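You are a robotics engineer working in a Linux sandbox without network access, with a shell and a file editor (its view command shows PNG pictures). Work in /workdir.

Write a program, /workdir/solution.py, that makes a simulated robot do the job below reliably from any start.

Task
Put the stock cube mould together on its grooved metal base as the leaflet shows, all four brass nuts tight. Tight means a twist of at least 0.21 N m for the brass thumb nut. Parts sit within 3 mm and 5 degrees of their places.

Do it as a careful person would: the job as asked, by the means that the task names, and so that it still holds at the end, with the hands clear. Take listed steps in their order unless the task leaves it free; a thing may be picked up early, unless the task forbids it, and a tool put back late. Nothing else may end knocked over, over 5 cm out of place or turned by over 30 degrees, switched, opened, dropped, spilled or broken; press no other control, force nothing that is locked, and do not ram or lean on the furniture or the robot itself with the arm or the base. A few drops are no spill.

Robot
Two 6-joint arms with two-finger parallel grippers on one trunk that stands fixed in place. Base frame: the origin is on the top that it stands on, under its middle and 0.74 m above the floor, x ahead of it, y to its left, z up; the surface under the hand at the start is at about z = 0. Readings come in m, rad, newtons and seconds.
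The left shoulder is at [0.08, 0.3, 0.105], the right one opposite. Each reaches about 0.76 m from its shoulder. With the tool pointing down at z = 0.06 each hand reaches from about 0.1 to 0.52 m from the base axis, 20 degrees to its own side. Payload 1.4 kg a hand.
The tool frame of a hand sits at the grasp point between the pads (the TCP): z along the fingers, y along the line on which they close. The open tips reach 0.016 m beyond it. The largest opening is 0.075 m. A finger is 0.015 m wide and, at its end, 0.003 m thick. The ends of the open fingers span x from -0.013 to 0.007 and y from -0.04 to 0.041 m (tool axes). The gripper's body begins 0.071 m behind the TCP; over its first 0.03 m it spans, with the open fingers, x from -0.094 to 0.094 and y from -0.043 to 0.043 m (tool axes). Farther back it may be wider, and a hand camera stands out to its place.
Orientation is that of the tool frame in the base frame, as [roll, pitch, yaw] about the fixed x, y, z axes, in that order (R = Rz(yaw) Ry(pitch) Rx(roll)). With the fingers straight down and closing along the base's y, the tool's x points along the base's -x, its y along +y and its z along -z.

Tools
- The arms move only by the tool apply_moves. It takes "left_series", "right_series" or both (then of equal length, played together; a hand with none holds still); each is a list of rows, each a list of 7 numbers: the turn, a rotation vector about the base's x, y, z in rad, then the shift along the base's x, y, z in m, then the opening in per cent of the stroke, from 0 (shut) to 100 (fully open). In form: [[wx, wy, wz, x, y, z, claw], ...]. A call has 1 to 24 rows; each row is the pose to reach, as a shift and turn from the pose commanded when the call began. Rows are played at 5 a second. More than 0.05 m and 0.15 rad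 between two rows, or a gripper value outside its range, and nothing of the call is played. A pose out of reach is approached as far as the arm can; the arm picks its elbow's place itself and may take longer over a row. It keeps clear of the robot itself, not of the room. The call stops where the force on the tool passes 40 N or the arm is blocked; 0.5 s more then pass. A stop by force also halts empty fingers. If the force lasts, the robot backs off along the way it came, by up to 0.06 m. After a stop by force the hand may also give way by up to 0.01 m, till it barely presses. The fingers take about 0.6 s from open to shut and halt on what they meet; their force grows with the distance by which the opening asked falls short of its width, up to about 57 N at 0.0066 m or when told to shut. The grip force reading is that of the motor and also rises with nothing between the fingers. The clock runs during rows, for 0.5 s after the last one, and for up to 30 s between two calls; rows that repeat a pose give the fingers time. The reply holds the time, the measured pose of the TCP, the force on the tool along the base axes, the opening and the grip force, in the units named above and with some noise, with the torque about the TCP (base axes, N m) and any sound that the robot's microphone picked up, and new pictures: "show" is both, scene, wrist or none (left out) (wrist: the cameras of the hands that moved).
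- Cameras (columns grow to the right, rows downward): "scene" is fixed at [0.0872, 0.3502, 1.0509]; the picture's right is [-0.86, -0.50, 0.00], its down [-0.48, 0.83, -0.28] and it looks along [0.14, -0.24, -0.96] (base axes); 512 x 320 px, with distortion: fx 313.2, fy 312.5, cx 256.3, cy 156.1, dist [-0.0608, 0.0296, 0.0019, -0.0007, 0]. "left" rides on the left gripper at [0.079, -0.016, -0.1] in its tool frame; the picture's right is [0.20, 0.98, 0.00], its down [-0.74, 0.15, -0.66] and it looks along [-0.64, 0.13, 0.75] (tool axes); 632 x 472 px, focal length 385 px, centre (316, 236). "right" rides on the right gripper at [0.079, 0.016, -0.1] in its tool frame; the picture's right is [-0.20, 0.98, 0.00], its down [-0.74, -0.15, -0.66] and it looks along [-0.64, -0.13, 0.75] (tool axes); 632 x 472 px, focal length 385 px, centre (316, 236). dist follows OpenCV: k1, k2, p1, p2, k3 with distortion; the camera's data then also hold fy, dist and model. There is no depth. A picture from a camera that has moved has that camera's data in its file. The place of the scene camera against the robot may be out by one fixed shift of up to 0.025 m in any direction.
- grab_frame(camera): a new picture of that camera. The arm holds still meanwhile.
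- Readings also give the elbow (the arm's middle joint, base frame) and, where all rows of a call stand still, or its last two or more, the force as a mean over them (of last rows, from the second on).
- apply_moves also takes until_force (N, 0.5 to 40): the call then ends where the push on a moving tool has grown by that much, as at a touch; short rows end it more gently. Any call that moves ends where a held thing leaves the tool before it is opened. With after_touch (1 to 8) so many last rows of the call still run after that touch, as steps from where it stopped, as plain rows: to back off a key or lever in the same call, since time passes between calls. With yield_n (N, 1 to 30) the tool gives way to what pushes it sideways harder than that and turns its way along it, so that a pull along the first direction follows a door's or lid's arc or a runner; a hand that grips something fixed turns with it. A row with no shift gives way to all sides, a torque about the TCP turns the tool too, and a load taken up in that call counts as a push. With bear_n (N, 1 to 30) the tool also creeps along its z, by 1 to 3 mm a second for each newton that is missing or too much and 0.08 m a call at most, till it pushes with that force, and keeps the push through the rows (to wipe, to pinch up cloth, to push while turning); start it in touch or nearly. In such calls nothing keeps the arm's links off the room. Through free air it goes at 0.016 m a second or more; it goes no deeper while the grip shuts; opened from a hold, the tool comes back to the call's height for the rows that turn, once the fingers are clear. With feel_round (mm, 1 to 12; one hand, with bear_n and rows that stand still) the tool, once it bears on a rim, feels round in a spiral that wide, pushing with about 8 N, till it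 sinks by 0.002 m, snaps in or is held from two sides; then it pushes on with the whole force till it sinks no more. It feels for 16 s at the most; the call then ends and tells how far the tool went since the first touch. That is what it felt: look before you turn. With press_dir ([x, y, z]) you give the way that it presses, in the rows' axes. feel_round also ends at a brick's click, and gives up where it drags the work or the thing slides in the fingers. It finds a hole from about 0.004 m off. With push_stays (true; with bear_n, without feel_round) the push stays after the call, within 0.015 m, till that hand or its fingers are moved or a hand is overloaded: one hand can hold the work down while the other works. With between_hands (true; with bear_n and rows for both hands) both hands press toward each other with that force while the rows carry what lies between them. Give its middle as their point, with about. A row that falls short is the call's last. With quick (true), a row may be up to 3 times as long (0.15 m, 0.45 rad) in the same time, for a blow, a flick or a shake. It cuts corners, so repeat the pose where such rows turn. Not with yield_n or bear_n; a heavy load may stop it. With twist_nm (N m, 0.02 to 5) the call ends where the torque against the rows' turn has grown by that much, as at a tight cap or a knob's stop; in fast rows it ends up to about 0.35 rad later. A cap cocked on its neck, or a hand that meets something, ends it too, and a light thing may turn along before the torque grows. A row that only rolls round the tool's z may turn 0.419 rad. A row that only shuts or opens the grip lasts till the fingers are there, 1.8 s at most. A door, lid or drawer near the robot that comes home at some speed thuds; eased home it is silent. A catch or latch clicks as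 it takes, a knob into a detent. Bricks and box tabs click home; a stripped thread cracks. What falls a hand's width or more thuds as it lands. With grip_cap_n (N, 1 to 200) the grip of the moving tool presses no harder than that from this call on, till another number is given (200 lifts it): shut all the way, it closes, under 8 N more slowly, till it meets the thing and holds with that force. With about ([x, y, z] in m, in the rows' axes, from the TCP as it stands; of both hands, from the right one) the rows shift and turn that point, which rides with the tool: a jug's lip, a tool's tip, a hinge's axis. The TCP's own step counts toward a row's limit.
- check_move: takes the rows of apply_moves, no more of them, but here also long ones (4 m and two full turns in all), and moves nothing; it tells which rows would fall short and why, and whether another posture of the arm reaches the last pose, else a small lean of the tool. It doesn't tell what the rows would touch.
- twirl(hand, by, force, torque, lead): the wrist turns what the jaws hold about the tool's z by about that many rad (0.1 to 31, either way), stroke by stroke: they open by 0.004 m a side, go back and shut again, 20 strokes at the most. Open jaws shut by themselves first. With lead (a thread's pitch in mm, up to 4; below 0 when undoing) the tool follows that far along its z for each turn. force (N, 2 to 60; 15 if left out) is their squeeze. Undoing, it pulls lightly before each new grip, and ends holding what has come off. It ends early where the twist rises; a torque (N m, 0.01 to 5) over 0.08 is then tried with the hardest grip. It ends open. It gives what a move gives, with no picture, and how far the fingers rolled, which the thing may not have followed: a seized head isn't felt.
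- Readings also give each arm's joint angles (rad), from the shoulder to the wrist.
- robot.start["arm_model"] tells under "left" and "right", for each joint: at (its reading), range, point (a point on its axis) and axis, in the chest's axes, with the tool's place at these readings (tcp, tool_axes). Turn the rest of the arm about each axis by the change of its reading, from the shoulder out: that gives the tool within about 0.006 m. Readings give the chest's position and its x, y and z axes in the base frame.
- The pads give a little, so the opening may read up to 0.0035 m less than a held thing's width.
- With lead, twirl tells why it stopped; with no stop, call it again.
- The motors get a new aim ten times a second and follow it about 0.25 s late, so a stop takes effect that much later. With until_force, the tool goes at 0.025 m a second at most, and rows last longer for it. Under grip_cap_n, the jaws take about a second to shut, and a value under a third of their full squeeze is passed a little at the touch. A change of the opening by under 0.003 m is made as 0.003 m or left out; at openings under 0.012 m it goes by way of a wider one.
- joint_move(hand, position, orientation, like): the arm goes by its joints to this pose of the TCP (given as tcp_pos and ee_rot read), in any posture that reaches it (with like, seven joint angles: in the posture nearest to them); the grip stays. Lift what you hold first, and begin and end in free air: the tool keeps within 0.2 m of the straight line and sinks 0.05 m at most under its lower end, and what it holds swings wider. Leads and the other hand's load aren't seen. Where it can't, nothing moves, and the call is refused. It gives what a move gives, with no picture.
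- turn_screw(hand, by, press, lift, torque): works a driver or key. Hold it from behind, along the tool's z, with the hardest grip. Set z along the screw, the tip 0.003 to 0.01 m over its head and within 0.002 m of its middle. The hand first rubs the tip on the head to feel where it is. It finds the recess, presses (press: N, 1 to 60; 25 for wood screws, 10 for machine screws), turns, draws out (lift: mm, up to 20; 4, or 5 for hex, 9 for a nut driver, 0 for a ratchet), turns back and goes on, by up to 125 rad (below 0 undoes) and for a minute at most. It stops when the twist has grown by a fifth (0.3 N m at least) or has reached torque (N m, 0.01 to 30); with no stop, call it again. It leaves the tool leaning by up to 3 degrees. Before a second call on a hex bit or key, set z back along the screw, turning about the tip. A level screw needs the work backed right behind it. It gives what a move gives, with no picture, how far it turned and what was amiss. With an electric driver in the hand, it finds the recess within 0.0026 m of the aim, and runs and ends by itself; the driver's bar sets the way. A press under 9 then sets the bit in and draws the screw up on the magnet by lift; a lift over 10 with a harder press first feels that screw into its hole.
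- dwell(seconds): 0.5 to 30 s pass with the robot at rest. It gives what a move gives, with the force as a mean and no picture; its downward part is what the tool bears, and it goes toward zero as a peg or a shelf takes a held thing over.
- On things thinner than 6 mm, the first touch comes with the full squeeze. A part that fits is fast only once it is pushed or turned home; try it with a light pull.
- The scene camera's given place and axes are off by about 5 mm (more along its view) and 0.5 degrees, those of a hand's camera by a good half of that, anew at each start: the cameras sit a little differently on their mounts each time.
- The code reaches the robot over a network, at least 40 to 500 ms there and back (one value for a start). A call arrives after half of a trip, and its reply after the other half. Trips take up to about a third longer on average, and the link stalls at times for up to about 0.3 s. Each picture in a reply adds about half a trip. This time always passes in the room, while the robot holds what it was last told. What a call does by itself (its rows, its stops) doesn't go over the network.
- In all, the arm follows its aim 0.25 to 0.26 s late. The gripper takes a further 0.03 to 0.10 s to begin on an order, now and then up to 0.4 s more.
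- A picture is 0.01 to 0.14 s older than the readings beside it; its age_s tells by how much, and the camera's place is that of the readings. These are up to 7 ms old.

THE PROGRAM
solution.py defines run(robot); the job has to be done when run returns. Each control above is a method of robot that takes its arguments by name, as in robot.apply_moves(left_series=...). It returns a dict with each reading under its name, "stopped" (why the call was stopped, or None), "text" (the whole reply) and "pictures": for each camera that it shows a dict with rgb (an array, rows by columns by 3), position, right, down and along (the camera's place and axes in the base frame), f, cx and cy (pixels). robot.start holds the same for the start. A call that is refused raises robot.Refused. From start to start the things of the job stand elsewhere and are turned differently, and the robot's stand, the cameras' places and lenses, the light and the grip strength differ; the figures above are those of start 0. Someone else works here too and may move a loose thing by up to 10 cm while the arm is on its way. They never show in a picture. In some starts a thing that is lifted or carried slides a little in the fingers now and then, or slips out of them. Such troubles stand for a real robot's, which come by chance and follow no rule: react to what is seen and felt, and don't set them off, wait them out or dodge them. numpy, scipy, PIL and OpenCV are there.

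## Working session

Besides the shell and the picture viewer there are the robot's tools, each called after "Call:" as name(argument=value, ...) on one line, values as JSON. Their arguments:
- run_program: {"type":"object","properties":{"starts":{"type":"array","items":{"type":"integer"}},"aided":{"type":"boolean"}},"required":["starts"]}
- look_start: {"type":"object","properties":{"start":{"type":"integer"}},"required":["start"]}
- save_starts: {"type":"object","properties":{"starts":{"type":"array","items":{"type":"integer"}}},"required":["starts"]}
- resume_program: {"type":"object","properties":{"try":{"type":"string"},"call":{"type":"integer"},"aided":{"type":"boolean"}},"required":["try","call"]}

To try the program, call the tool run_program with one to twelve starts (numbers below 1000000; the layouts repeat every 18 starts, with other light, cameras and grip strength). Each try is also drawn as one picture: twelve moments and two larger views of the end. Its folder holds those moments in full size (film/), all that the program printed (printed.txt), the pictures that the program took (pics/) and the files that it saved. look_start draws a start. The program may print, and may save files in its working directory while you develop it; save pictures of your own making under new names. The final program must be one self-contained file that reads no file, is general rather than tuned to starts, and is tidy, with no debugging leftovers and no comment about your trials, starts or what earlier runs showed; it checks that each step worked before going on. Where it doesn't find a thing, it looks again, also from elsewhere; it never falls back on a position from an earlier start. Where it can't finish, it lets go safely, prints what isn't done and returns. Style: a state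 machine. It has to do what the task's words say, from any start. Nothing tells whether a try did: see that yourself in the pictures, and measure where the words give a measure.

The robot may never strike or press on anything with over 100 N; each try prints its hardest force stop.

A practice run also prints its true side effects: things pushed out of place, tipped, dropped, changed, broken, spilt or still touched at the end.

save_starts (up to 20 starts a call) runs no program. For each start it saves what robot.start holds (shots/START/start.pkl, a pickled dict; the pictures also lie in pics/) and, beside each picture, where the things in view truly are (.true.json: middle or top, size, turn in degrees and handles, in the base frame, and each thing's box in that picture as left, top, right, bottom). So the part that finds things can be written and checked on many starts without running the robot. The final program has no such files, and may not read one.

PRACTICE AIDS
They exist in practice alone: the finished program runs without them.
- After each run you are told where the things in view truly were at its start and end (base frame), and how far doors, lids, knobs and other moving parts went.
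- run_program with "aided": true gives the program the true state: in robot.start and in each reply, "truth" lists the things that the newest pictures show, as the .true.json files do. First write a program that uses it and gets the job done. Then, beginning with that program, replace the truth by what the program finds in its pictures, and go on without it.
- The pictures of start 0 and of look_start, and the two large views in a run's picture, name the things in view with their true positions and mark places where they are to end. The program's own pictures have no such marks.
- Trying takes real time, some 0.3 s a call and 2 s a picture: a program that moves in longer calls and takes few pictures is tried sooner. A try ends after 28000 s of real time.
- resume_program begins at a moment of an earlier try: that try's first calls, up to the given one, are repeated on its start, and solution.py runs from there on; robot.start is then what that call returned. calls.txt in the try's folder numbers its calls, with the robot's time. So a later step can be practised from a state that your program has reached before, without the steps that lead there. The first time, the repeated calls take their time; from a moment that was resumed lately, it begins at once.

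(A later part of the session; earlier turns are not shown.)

View /tmp/m.png

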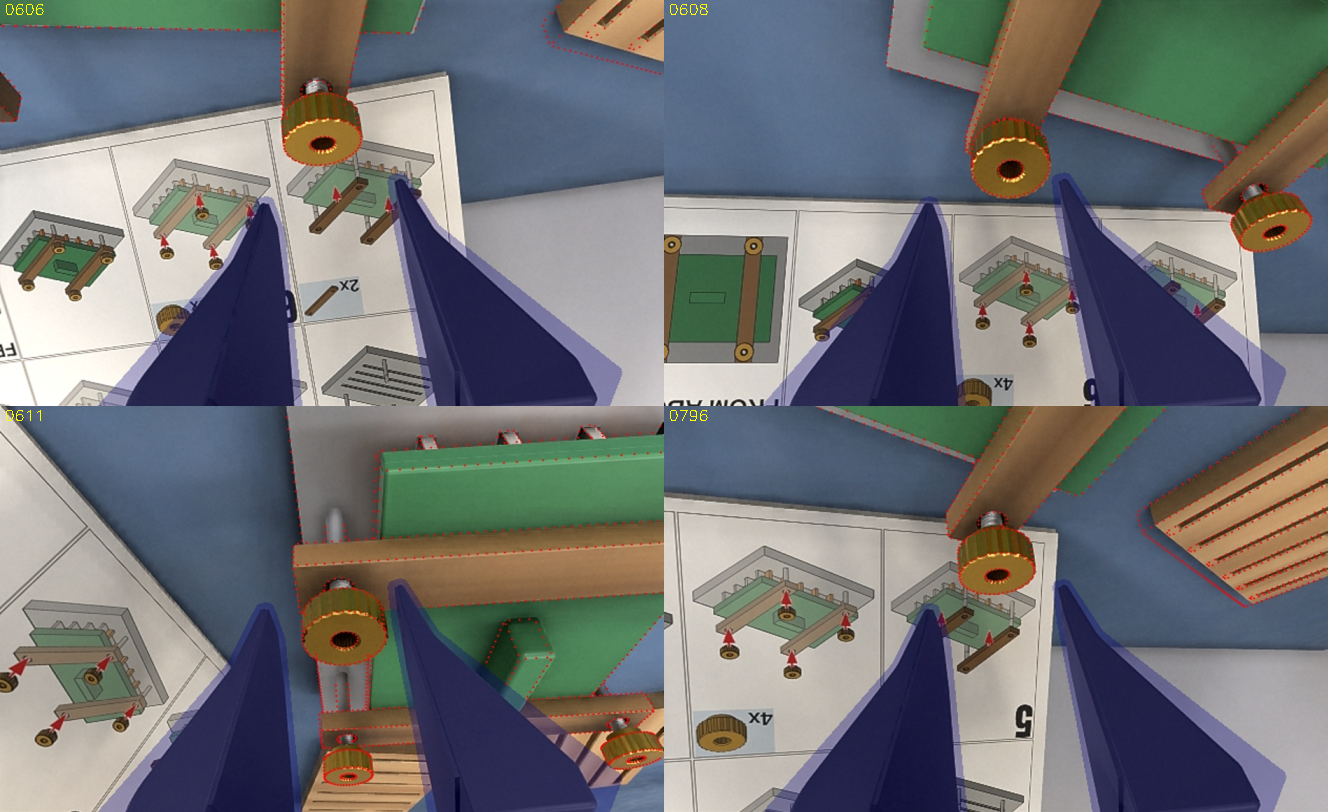

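```bash
cd /workdir; ls; wc -l src/*.py solution.py; cmp solution.py dev/core.py && echo same; diff -r src dev/src_028 && echo src_same; free -m; ls runs 2>/dev/null | tail -5
```

```text
dev
pics
runs
shots
solution.py
src
start0
   124 src/00_head.py
   252 src/10_shapes.py
   125 src/20_picture.py
   358 src/30_belief.py
   371 src/40_arm.py
   116 src/50_table.py
   106 src/55_hunt.py
   253 src/60_plan.py
   426 src/70_bench.py
   137 src/74_fit.py
    78 src/76_screw.py
   185 src/80_job.py
  2531 solution.py
  5062 total
same
src_same
               total        used        free      shared  buff/cache   available
Mem:            3984         400        2911          13         951        3583
Swap:              0           0           0
028_start223
028_start224
028_start226
028_start232
028_start233
```

```bash
cd /workdir; cat src/00_head.py src/80_job.py
```

```text
"""Puts the stock cube mould together: long slats, cross slats, lid, clamp bars, thumb nuts.

The arms are soft and their readings are off, so every part is steered by the hand cameras. Edge
models of the parts are fitted to the pictures, and one Kalman filter keeps the poses of all parts
together with the errors of the arms and the cameras. The job itself is the state machine in Job.
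"""
import collections
import contextlib
import functools
import itertools

import cv2
import numpy as np
from scipy.spatial.transform import Rotation

SIDES = ("left", "right")
EX, EY, EZ = np.eye(3)


class Setback(Exception):
    """A step did not work out."""


class OutOfReach(Setback):
    """An arm can't get to a pose."""


class Lost(Setback):
    """A part isn't where it was thought to be."""

    def __init__(self, part):
        super().__init__(f"the {part.kind} isn't where it was")
        self.part = part


# ----------------------------------------------------------------------------------------------
# Poses (4 x 4 matrices) and twists (shift first, then turn)
# ----------------------------------------------------------------------------------------------

def skew(v):
    return np.array([[0, -v[2], v[1]], [v[2], 0, -v[0]], [-v[1], v[0], 0]])


def turn(w):
    angle = np.sqrt(w[0] ** 2 + w[1] ** 2 + w[2] ** 2)
    if angle < 1e-12:
        return np.eye(3)
    k = skew(w) / angle
    return np.eye(3) + np.sin(angle) * k + (1 - np.cos(angle)) * k @ k


def turn_of(R):
    v = 0.5 * np.array([R[2, 1] - R[1, 2], R[0, 2] - R[2, 0], R[1, 0] - R[0, 1]])
    sine, cosine = np.linalg.norm(v), (np.trace(R) - 1) / 2
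    if cosine < -0.9:
        return Rotation.from_matrix(R).as_rotvec()
    return v if sine < 1e-9 else v * np.arctan2(sine, cosine) / sine


def pose(R, p):
    T = np.eye(4)
    T[:3, :3], T[:3, 3] = R, p
    return T


def inverse(T):
    return pose(T[:3, :3].T, -T[:3, :3].T @ T[:3, 3])


def flat(x=0.0, y=0.0, z=0.0, yaw=0.0):
    return pose(turn(EZ * yaw), (x, y, z))


def step(twist):
    return pose(turn(twist[3:]), twist[:3])


def twist_of(T):
    return np.r_[T[:3, 3], turn_of(T[:3, :3])]


def adjoint(T):
    A = np.zeros((6, 6))
    A[:3, :3] = A[3:, 3:] = T[:3, :3]
    A[:3, 3:] = skew(T[:3, 3]) @ T[:3, :3]
    return A


def apply(T, points):
    return np.asarray(points) @ T[:3, :3].T + T[:3, 3]


def shifted(T, shift):
    return pose(T[:3, :3], T[:3, 3] + shift)


def raised(T, height):
    return shifted(T, EZ * height)


def yaw_of(T):
    return np.arctan2(-T[0, 1], T[1, 1])


def wrap(angle, period=2 * np.pi):
    return (angle + period / 2) % period - period / 2


def tool_down(point, yaw=0.0, tilt=0.0):
    """Fingers down with the camera looking along yaw; tilt leans the wrist back toward the camera."""
    return pose(turn(EZ * yaw) @ turn(-EY * tilt) @ np.diag([-1.0, 1.0, -1.0]), point)


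def tilt_of(T):
    return np.arccos(np.clip(T[2, 2], -1, 1))


def apart(A, B):
    return np.linalg.norm(A[:2, 3] - B[:2, 3])


def orthonormal(R):
    u, _, vt = np.linalg.svd(R)
    return u @ vt


# ----------------------------------------------------------------------------------------------
# The job
# ----------------------------------------------------------------------------------------------

# Sweeps of the hands (radius and spin), each of which shows the table from another side.
SWEEPS = ((0.22, 0.0), (0.2, -1.4), (0.14, 0.0), (0.2, 1.4))
PATIENCE = 12
# Where the machine goes on to when one of its last states fails.
WAY_OUT = {"give_up": "set_down", "set_down": "clear", "clear": "report"}


class Job:
    """The state machine. Each state is a method that gives the name of the next one."""

    def __init__(self, robot):
        self.robot, self.bench = robot, Bench(robot)
        self.state = "survey"
        self.kind = self.wanted = self.plan = self.fitting = self.trouble = None
        self.detours = self.searches = self.sweeps = 0
        self.rounds = collections.Counter()

    def run(self):
        while self.state:
            try:
                self.state = getattr(self, self.state)()
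            except (Setback, self.robot.Refused) as trouble:
                print(f"{self.state}: {trouble}")
                self.trouble, self.detours = trouble, self.detours + 1
                self.state = WAY_OUT.get(self.state, "give_up" if self.detours > PATIENCE else "recover")

    def survey(self):
        for hand in self.bench.hands:
            hand.calibrate(self.robot.start["pictures"][hand.side])
        self.bench.glance(self.robot.start["pictures"]["scene"])
        self.bench.sweep()
        for kind in self.bench.missing():
            self.bench.visit_hints(kind)
        return "choose"

    def choose(self):
        """Finds the step that is due. A part that stays missing waits, as the others of its kind may be hiding it."""
        bench = self.bench
        self.kind = next((kind for kind in LEAFLET if bench.open_seats(kind)), None)
        needed = [bench.base] if bench.held() or not self.kind else [bench.base, *(part.root() for part in bench.things[self.kind])]
        self.wanted = next((thing.kind for thing in needed if thing.local is None), None)
        if self.wanted == "base" or self.wanted and (self.searches < 2 or not self.at_hand()):
            return "search"
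        return "consider" if self.kind else "screw"

    def at_hand(self):
        return [part for part in self.bench.belief.known(self.kind) if part not in self.bench.seated(self.kind)]

    def search(self):
        bench = self.bench
        bench.park()
        bench.glance(self.robot.grab_frame(camera="scene")["pictures"]["scene"])
        bench.visit_hints(self.wanted)
        if self.wanted in bench.missing():
            self.sweeps += 1
            if self.wanted in LOOKS:
                bench.sweep(*SWEEPS[(self.sweeps - 1) % len(SWEEPS)])
            bench.visit_hints(self.wanted, 0.09 + 0.07 * (self.searches % 3))
        if self.wanted in bench.missing():
            self.searches += 1
            raise Setback(f"a {self.wanted} is still missing")
        return "choose"

    def consider(self):
        """Plans the next move. What is held comes first, then what lies loose on the base."""
        bench, held = self.bench, self.bench.held()
        parts = [held] if held else self.at_hand()
        parts = [part for part in parts if covers(bench.base.shape, bench.base.pose(), part.pose())] or parts
        seats = sorted(bench.open_seats(self.kind), key=lambda seat: -apart(where(seat), parts[0].root().pose()))
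        seats = [seat for seat in seats if astray(parts[0], seat)[0] < 0.014] or seats
        plan = parts[0].kind == self.kind and bench.planner.plan(parts, seats[:1] if self.kind.endswith("slat") else seats)
        self.plan = plan or held and bench.planner.aside(held)
        if not self.plan:
            if not held:
                bench.forget(parts[0].root())
            raise Setback(f"no way was found to bring a {self.kind} to its place")
        self.fitting = Fitting(bench, self.plan)
        if not held:
            return "pick"
        return "carry" if self.plan.meeting is None else "hand_over"

    def pick(self):
        self.bench.pick(self.plan)
        return "consider" if self.plan.grip in SIDE_GRIPS[self.kind] else "carry"

    def hand_over(self):
        self.bench.hand_over(self.plan)
        return "carry"

    def carry(self):
        if not self.fitting.interlocked():
            self.fitting.carry()
        return "fit"

    def fit(self):
        self.fitting.fit()
        return "release"

    def release(self):
        self.fitting.release()
        return "inspect"

    def inspect(self):
        self.fitting.inspect()
        if self.plan.target.seat:
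            return "progress"
        self.detours += 1
        return "give_up" if self.detours > PATIENCE else "choose"

    def screw(self):
        """Goes round the nuts three times: to run them down, to tighten them, and to make sure that they stayed tight."""
        nut = min(self.bench.seated("nut"), key=lambda nut: (self.rounds[nut], nut.pose()[1, 3]))
        if self.rounds[nut] == 3:
            return "clear"
        if self.rounds[nut] == 0:
            Screwing(self.bench, nut).run_down()
        else:
            Screwing(self.bench, nut).tighten()
        self.rounds[nut] += 1
        return "progress"

    def progress(self):
        self.detours = self.searches = 0
        self.bench.planner.mishaps.clear()
        return "choose"

    def recover(self):
        bench = self.bench
        bench.planner.mishaps += [(hand, hand.pose()) for hand in bench.unparked]
        if bench.held() and self.fitting.interlocked():
            return "release"
        if isinstance(self.trouble, Lost) and self.trouble.part is bench.held():
            self.trouble.part.loosen(2 * SLIPPED)
        elif isinstance(self.trouble, Lost):
            bench.forget(self.trouble.part)
        for hand in bench.unparked:
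            bench.retreat(hand)
        return "choose"

    def give_up(self):
        """Puts a part that is still held into a rack or onto the table."""
        bench = self.bench
        if bench.held() and not self.fitting.interlocked():
            for hand in bench.unparked:
                bench.retreat(hand)
            bench.park()
            plan = bench.held() and bench.planner.aside(bench.held())
            if not plan:
                return "set_down"
            self.fitting = Fitting(bench, plan)
            self.fitting.carry()
            self.fitting.fit()
        if bench.held():
            self.fitting.release()
        return "clear"

    def set_down(self):
        """Lowers a part that couldn't be put away until it touches something."""
        if part := self.bench.held():
            hand = part.parent
            hand.go(raised(hand.pose(), -apply(hand.pose(), hand.loaded_points())[:, 2].min()), 0.005, until_force=6)
        return "clear"

    def clear(self):
        for hand in self.bench.unparked:
            hand.held = None
            self.bench.retreat(hand)
        self.bench.park()
        return "report"

    def report(self):
        undone = [f"{count} x {kind} not in place" for kind in LEAFLET if (count := len(self.bench.open_seats(kind)))]
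        if loose := sum(self.rounds[nut] < 2 for nut in self.bench.things["nut"]):
            undone.append(f"{loose} x nut not tight")
        print("Not done: " + ", ".join(undone) if undone else "The mould is together and its four nuts are tight.")


def run(robot):
    Job(robot).run()
```

```bash
cd /workdir; cat src/30_belief.py
```

```text
# ----------------------------------------------------------------------------------------------
# What the robot believes: a tree of frames whose errors share one Kalman filter
# ----------------------------------------------------------------------------------------------

STATES = 256


def spread(shift, angle):
    """Standard deviations of a pose, from those of its shifts (m) and turns (rad)."""
    return np.r_[np.broadcast_to(shift, 3), np.broadcast_to(angle, 3)]


def lying(shift, yaw):
    return spread((shift, shift, 0.0001), (0.0005, 0.0005, yaw))


class Frame:
    """A camera or a part, placed relative to its parent (None is the base frame)."""

    def __init__(self, belief, kind=None):
        self.belief, self.kind, self.shape = belief, kind, SHAPES.get(kind)
        self.states = belief.enrol(self, 6)
        self.parent = self.local = self.pivot = self.seat = None

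    def put(self, parent, local, deviation, pivot=flat()):
        """Places the frame. Its deviations, now and later, count from the pivot, which is a pose in the frame."""
        self.parent, self.local, self.pivot = parent, local, pivot
        self.belief.reset(self.states, np.zeros(6))
        self.loosen(deviation)

    def loosen(self, deviation):
        twists = adjoint(self.pivot) * deviation
        self.belief.covariance[self.states, self.states] += twists @ twists.T

    def nudge(self, change):
        if self.local is not None:
            self.local = self.local @ step(change)

    def save(self):
        return self.local

    def restore(self, local):
        self.local = local

    def pose(self):
        return self.local if self.parent is None else self.parent.pose() @ self.local

    def sensitivity(self):
        """The twist (base frame) that each of the filter's states gives this frame."""
        twists = np.zeros((6, STATES)) if self.parent is None else self.parent.sensitivity()
        twists[:, self.states] = adjoint(self.pose())
        return twists

    def root(self):
        """The rack or base that a part is in, or else the part itself."""
        return self.parent if isinstance(self.parent, Frame) else self

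    def on_table(self):
        """Whether a part is known to rest on the table, right way up."""
        return self.parent is None and self.local is not None and tilt_of(self.local) < 0.1 and self.local[2, 3] < 0.004


class Match:
    """How well a part's model agreed with a picture."""

    def __init__(self, points=0.0, edges=0.0):
        self.points, self.edges = points, edges

    @staticmethod
    def of(matches):
        points = sum(match.points for match in matches)
        return Match(points, sum(match.points * match.edges for match in matches) / max(points, 1e-6))

    def share(self):
        return self.edges * self.points / (self.points + 8)

    def evidence(self):
        return self.points * (self.edges - 0.45)

    def good(self, share=0.5, points=12):
        return self.points >= points and self.edges >= share


class Belief:
    def __init__(self):
        self.covariance = np.zeros((STATES, STATES))
        self.members, self.parts, self.used = [], [], 0
        self.random = np.random.default_rng(0)

    def enrol(self, member, count):
        self.used += count
        states = slice(self.used - count, self.used)
        self.members.append((member, states))
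        return states

    def part(self, kind):
        self.parts.append(Frame(self, kind))
        return self.parts[-1]

    def known(self, *kinds):
        return [part for part in self.parts if part.root().local is not None and (not kinds or part.kind in kinds)]

    def family(self, part):
        return [other for other in self.parts if other.root() is part.root()]

    def reset(self, states, deviation):
        self.covariance[states, :] = self.covariance[:, states] = 0
        self.covariance[states, states] = np.diag(np.asarray(deviation) ** 2)

    def nudge(self, change):
        for member, states in self.members:
            member.nudge(change[states])

    def doubt(self, frame, other):
        """Standard deviations of a frame's pose (in its own axes) as seen from another frame."""
        twists = adjoint(inverse(frame.pose())) @ (frame.sensitivity() - other.sensitivity())
        return np.sqrt(np.maximum(np.diag(twists @ self.covariance @ twists.T), 0))

    def unhidden(self, points, eye):
        """Which points (base frame) no known part hides from the eye."""
        clear = np.ones(len(points), bool)
        for part in self.known():
            into = inverse(part.pose())
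            local, origin = apply(into, points), apply(into, eye)
            ray = local - origin
            low, high = part.shape.solids[:, 0].min(0), part.shape.solids[:, 1].max(0)
            with np.errstate(divide="ignore", invalid="ignore"):
                one, two = (low - origin) / ray, (high - origin) / ray
            enter = np.minimum(one, two).max(1)
            near = np.flatnonzero(clear & (np.maximum(one, two).min(1) > enter) & (enter < 1))
            clear[near] = ~part.shape.hides(local[near], origin)
        return clear

    def save(self):
        return [member.save() for member, _ in self.members], self.covariance.copy()

    def restore(self, saved):
        for (member, _), mean in zip(self.members, saved[0]):
            member.restore(mean)
        self.covariance = saved[1].copy()

    def settle_on(self, options, attempt, least=0.0):
        """Attempts each option from the present belief. Keeps what came of the best, if its merit is over the least."""
        before = self.save()
        best = (least, before)
        for option in options:
            if (merit := attempt(option)) > best[0]:
                best = (merit, self.save())
            self.restore(before)
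        self.restore(best[1])
        return best[0] > least

    def learn(self, picture, camera, parts):
        """Fits the parts to a picture and updates the filter; gives their matches."""
        fit = Fit(self, picture, camera, parts, np.zeros(STATES))
        guess = fit.search() if fit.reach > 3 else fit.best_of([fit.origin, *fit.swarm(fit.origin)])
        change = fit.gain @ guess
        self.nudge(change)
        fit = Fit(self, picture, camera, parts, -change)
        guess, information, matches = fit.refine(fit.origin, (3, 2, 2, 2))
        self.nudge(fit.gain @ guess - change)
        self.covariance -= fit.gain @ (np.eye(len(guess)) - np.linalg.inv(information)) @ fit.gain.T
        self.covariance = (self.covariance + self.covariance.T) / 2
        return dict(zip(parts, matches))

    def observe(self, picture, camera, parts, need, doubts=(), may_hide=None):
        """Learns from a picture if each group of parts in need agrees with it; gives their matches, or None.

        While they agree poorly, each of the doubts (frames with added deviations) is tried in turn.
        """
        before, best = self.save(), None
        for count, doubt in enumerate(({}, *doubts)):
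            self.restore(before)
            for frame, deviation in doubt.items():
                frame.loosen(deviation)
            matches = self.learn(picture, camera, parts)
            groups = [Match.of([matches[part] for part in group]) for group in need]
            merit = np.mean([match.share() for match in [Match.of(matches.values()), *groups]])
            if best is None or merit > best[0] + 0.025:
                best = (merit, groups, self.save())
            if all(match.good(0.68 if count else 0.8, 0) or match.points < 8 for match in best[1]):
                break
        agreed = all(match.good() or may_hide in group and match.points < 45 for group, match in zip(need, best[1]))
        self.restore(best[2] if agreed else before)
        return best[1] if agreed else None


class Fit:
    """The fit of some parts to one picture.

    Its unknowns are a vector with a standard normal prior, which basis turns into a twist of each
    part relative to the camera, and gain into a change of the filter's states.
    """

    def __init__(self, belief, picture, camera, parts, mean):
        self.belief, self.picture, self.parts = belief, picture, parts
        self.eye = camera.pose()
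        own = camera.sensitivity()
        self.world = [part.pose() for part in parts]
        self.seen = [inverse(self.eye) @ T for T in self.world]
        twists = np.vstack([adjoint(inverse(T)) @ (part.sensitivity() - own) for T, part in zip(self.world, parts)])
        values, vectors = np.linalg.eigh(twists @ belief.covariance @ twists.T)
        values, vectors = np.sqrt(values[values > 1e-11]), vectors[:, values > 1e-11]
        self.basis = (vectors * values).reshape(len(parts), 6, -1)
        self.gain = belief.covariance @ twists.T @ (vectors / values)
        self.offset = (twists @ mean).reshape(-1, 6)
        self.origin = -(vectors / values).T @ self.offset.ravel()
        rows = [part.shape.facing(inverse(M)[:3, 3]) for part, M in zip(parts, self.seen)]
        self.owner = np.concatenate([np.full(len(r), k) for k, r in enumerate(rows)])
        self.rows = np.vstack(rows)
        points, directions = self.placed(np.array(self.world))
        clear = belief.unhidden(points, self.eye[:3, 3])
        points, directions = self.placed(np.array(self.seen))
        pixels, self.normals, length = picture.project(points, directions)
        size = np.array([picture.width, picture.height])
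        keep = clear & (points[:, 2] > 0.03) & (length > 0.15) & (np.abs(pixels - size / 2) < size / 2 + 60).all(1)
        self.rows, self.owner, self.normals = self.rows[keep], self.owner[keep], self.normals[keep]
        self.reach, self.stride = 0.0, 1 + len(self.rows) // 350
        if keep.any():
            slopes = self.slopes(np.array(self.seen), points[keep], self.normals, slice(None))
            self.reach = np.percentile(np.linalg.norm(slopes, axis=1), 80)

    def poses(self, guess):
        return np.array([M @ step(twist) for M, twist in zip(self.seen, self.offset + self.basis @ guess)])

    def placed(self, poses, some=slice(None)):
        T, rows = poses[self.owner[some]], self.rows[some]
        return (np.einsum("nij,nj->ni", T[:, :3, :3], rows[:, :3]) + T[:, :3, 3],
                np.einsum("nij,nj->ni", T[:, :3, :3], rows[:, 3:6]))

    def slopes(self, poses, points, normals, some):
        """How far each unknown moves each edge point across its edge, in pixels."""
        pull = np.c_[normals, -(normals * points[:, :2]).sum(1) / points[:, 2]] * self.picture.focal[0] / points[:, 2:]
        pull = np.einsum("nij,ni->nj", poses[self.owner[some], :3, :3], pull)
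        twist = np.c_[pull, np.cross(self.rows[some, :3], pull)]
        return np.einsum("ni,nij->nj", twist, self.basis[self.owner[some]])

    def refine(self, guess, reaches, stride=1):
        """Pulls the model onto the nearest edges; gives the unknowns, their information and the matches."""
        information, matches = np.eye(len(guess)), [Match() for _ in self.parts]
        for reach in reaches:
            poses = self.poses(guess)
            some = np.arange(0, len(self.rows), stride)
            points, directions = self.placed(poses, some)
            pixels, normals, _ = self.picture.project(points, directions)
            free = self.picture.lookup(self.picture.free, pixels) > 0
            if free.sum() < 6:
                break
            some, points, pixels, normals = some[free], points[free], pixels[free], normals[free]
            offset, clarity = self.picture.snap(pixels, normals, reach)
            slopes = self.slopes(poses, points, normals, some)
            weight = self.rows[some, 12] * clarity ** 2 / (1 + (offset / (0.35 * reach + 0.2)) ** 2) ** 2
            count = np.bincount(self.owner[some], self.rows[some, 12], len(self.parts))
            # The errors along one part's edges go together, so many points count for little more than some.
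            weight *= stride / (1.0 + 0.5 * reach) ** 2 / (1 + stride * count[self.owner[some]] / 150)
            information = np.eye(len(guess)) + slopes.T @ (slopes * weight[:, None])
            guess = guess + np.linalg.solve(information, slopes.T @ (weight * offset) - guess)
            hits = np.bincount(self.owner[some], self.rows[some, 12] * clarity * np.exp(-0.5 * offset ** 2), len(self.parts))
            matches = [Match(stride * n, h / max(n, 1e-6)) for n, h in zip(count, hits)]
        return guess, information, matches

    def swarm(self, centre, count=250):
        """Lets many guesses round one slide onto edges at once, in a linear model; gives the best different ends."""
        poses, some = self.poses(centre), np.arange(0, len(self.rows), self.stride)
        points, directions = self.placed(poses, some)
        pixels, normals, _ = self.picture.project(points, directions)
        free = self.picture.lookup(self.picture.free, pixels) > 0
        if free.sum() < 6:
            return []
        some, reach = some[free], int(np.clip(3.5 * self.reach, 8, 40))
        offsets, clarities = self.picture.nearest(pixels[free], normals[free], reach)
        slopes = self.slopes(poses, points[free], normals[free], some)
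        axes = np.linalg.svd(slopes, full_matrices=False)[2][:14]
        slopes, middle, size = slopes @ axes.T, axes @ centre, len(axes)
        products = (slopes[:, :, None] * slopes[:, None]).reshape(len(some), -1)
        scatter = self.belief.random.uniform(0.05, 0.6, (count, 1)) * reach / max(self.reach, 2.5)
        moves = scatter * self.belief.random.normal(size=(count, size))
        for width in np.geomspace(reach / 2.5, 1.5, 10):
            shifts = moves @ slopes.T
            at = np.arange(len(some)), np.clip(2 * (shifts + reach) + 0.5, 0, 4 * reach).astype(int)
            gaps, clarity = offsets[at] - shifts, clarities[at] * self.rows[some, 12]
            weight = clarity / (1 + (gaps / width) ** 2) ** 2 / width ** 2
            moves += np.linalg.solve(np.eye(size) + (weight @ products).reshape(-1, size, size),
                                     ((weight * gaps) @ slopes - middle - moves)[..., None])[..., 0]
        merit = (clarity * np.exp(-0.4 * gaps ** 2)).sum(1) / self.rows[some, 12].sum() - 0.001 * ((middle + moves) ** 2).sum(1)
        ends = []
        while len(ends) < 3 and merit.max() > 0:
            ends.append(centre + moves[merit.argmax()] @ axes)
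            merit[np.abs(shifts - shifts[merit.argmax()]).mean(1) < 0.7] = 0
        return ends

    def best_of(self, starts):
        """Refines each start; gives the end that lies best on the picture's edges."""
        ends = []
        for start in starts:
            guess, _, matches = self.refine(start, (5, 3, 2, 2), self.stride)
            ends.append((Match.of(matches).share() - 0.002 * guess @ guess, guess))
        return max(ends, key=lambda end: end[0])[1]

    def spots(self):
        """Points on and round the parts that lie on the table, with the colours they should show."""
        owners, points, colours = [], [], []
        for k, part in enumerate(self.parts):
            if part.on_table():
                length, width, height = part.shape.size
                angle = np.arange(24) * np.pi / 12
                ring = np.c_[np.cos(angle), np.sin(angle)]
                if part.kind != "nut":
                    ring /= np.abs(ring).max(1, keepdims=True)
                half = np.array([length, width]) / 2
                spots = np.r_[np.c_[ring * (half - min(0.005, width / 3)), np.full(24, height)],
                              np.c_[ring * (half + 0.008), np.zeros(24)]]
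                clear = self.belief.unhidden(apply(self.world[k], spots), self.eye[:3, 3])
                owners += [k] * clear.sum()
                points += list(spots[clear])
                colours += list(np.repeat([part.shape.colour, TABLE], 24)[clear])
        return np.array(owners, int), np.reshape(points, (-1, 3)), np.array(colours, int)

    def pixels_of(self, guesses, owners, points):
        """The pixels of some points of the parts, for each of many guesses."""
        pixels = np.zeros((len(guesses), len(points), 2))
        for k in np.unique(owners):
            twists = self.offset[k] + guesses @ self.basis[k].T
            moved = points[owners == k] @ Rotation.from_rotvec(twists[:, 3:]).as_matrix().transpose(0, 2, 1) + twists[:, None, :3]
            pixels[:, owners == k] = self.picture.pixels(apply(self.seen[k], moved))
        return pixels

    def search(self):
        """Tries many guesses from the prior, then refines the most promising ones."""
        picture, random = self.picture, self.belief.random
        count = np.bincount(self.owner)[self.owner]
        chance = self.rows[:, 12] / np.sqrt(count)
        some = random.choice(len(self.rows), min(200, len(self.rows)), False, chance / chance.sum())
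        angles, spots = np.arctan2(self.normals[some, 1], self.normals[some, 0]), self.spots()

        def colour_merit(guesses):
            if not len(spots[0]):
                return np.zeros(len(guesses))
            shares = picture.lookup(picture.colours(), self.pixels_of(guesses, *spots[:2])).astype(float)
            right = np.take_along_axis(shares, spots[2][None, :, None], 2)[..., 0]
            return right.sum(1) / (shares.sum((1, 2)) + 3)

        def merit(guesses, width):
            pixels = self.pixels_of(guesses, self.owner[some], self.rows[some, :3])
            free = picture.lookup(picture.free, pixels)
            hits = picture.hits(picture.edge_maps(), pixels, angles, width) * free
            return hits.sum(1) / (free.sum(1) + 12) + 0.6 * colour_merit(guesses) - 0.002 * (guesses ** 2).sum(1)

        guesses = random.normal(size=(800, len(self.origin))) * random.uniform(0.2, 1.5, (800, 1))
        for width, scatter in ((max(4.0, self.reach / 3), 0.35), (max(3.0, self.reach / 6), 0.15)):
            best = guesses[np.argsort(-merit(guesses, width))[:30]]
            guesses = np.r_[best, np.repeat(best, 16, 0) + random.normal(size=(480, len(self.origin))) * scatter]
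        starts = np.r_[guesses[np.argsort(-merit(guesses, 3.0))[[0, 1, 3, 8, 20, 50]]], [self.origin]]
        ends = np.array([self.refine(guess, (10, 7, 5, 3, 3), self.stride)[0] for guess in starts])
        ends = ends[np.argsort(-merit(ends, 1.5))]
        return self.best_of([*ends[:2], *self.swarm(ends[0])])
```

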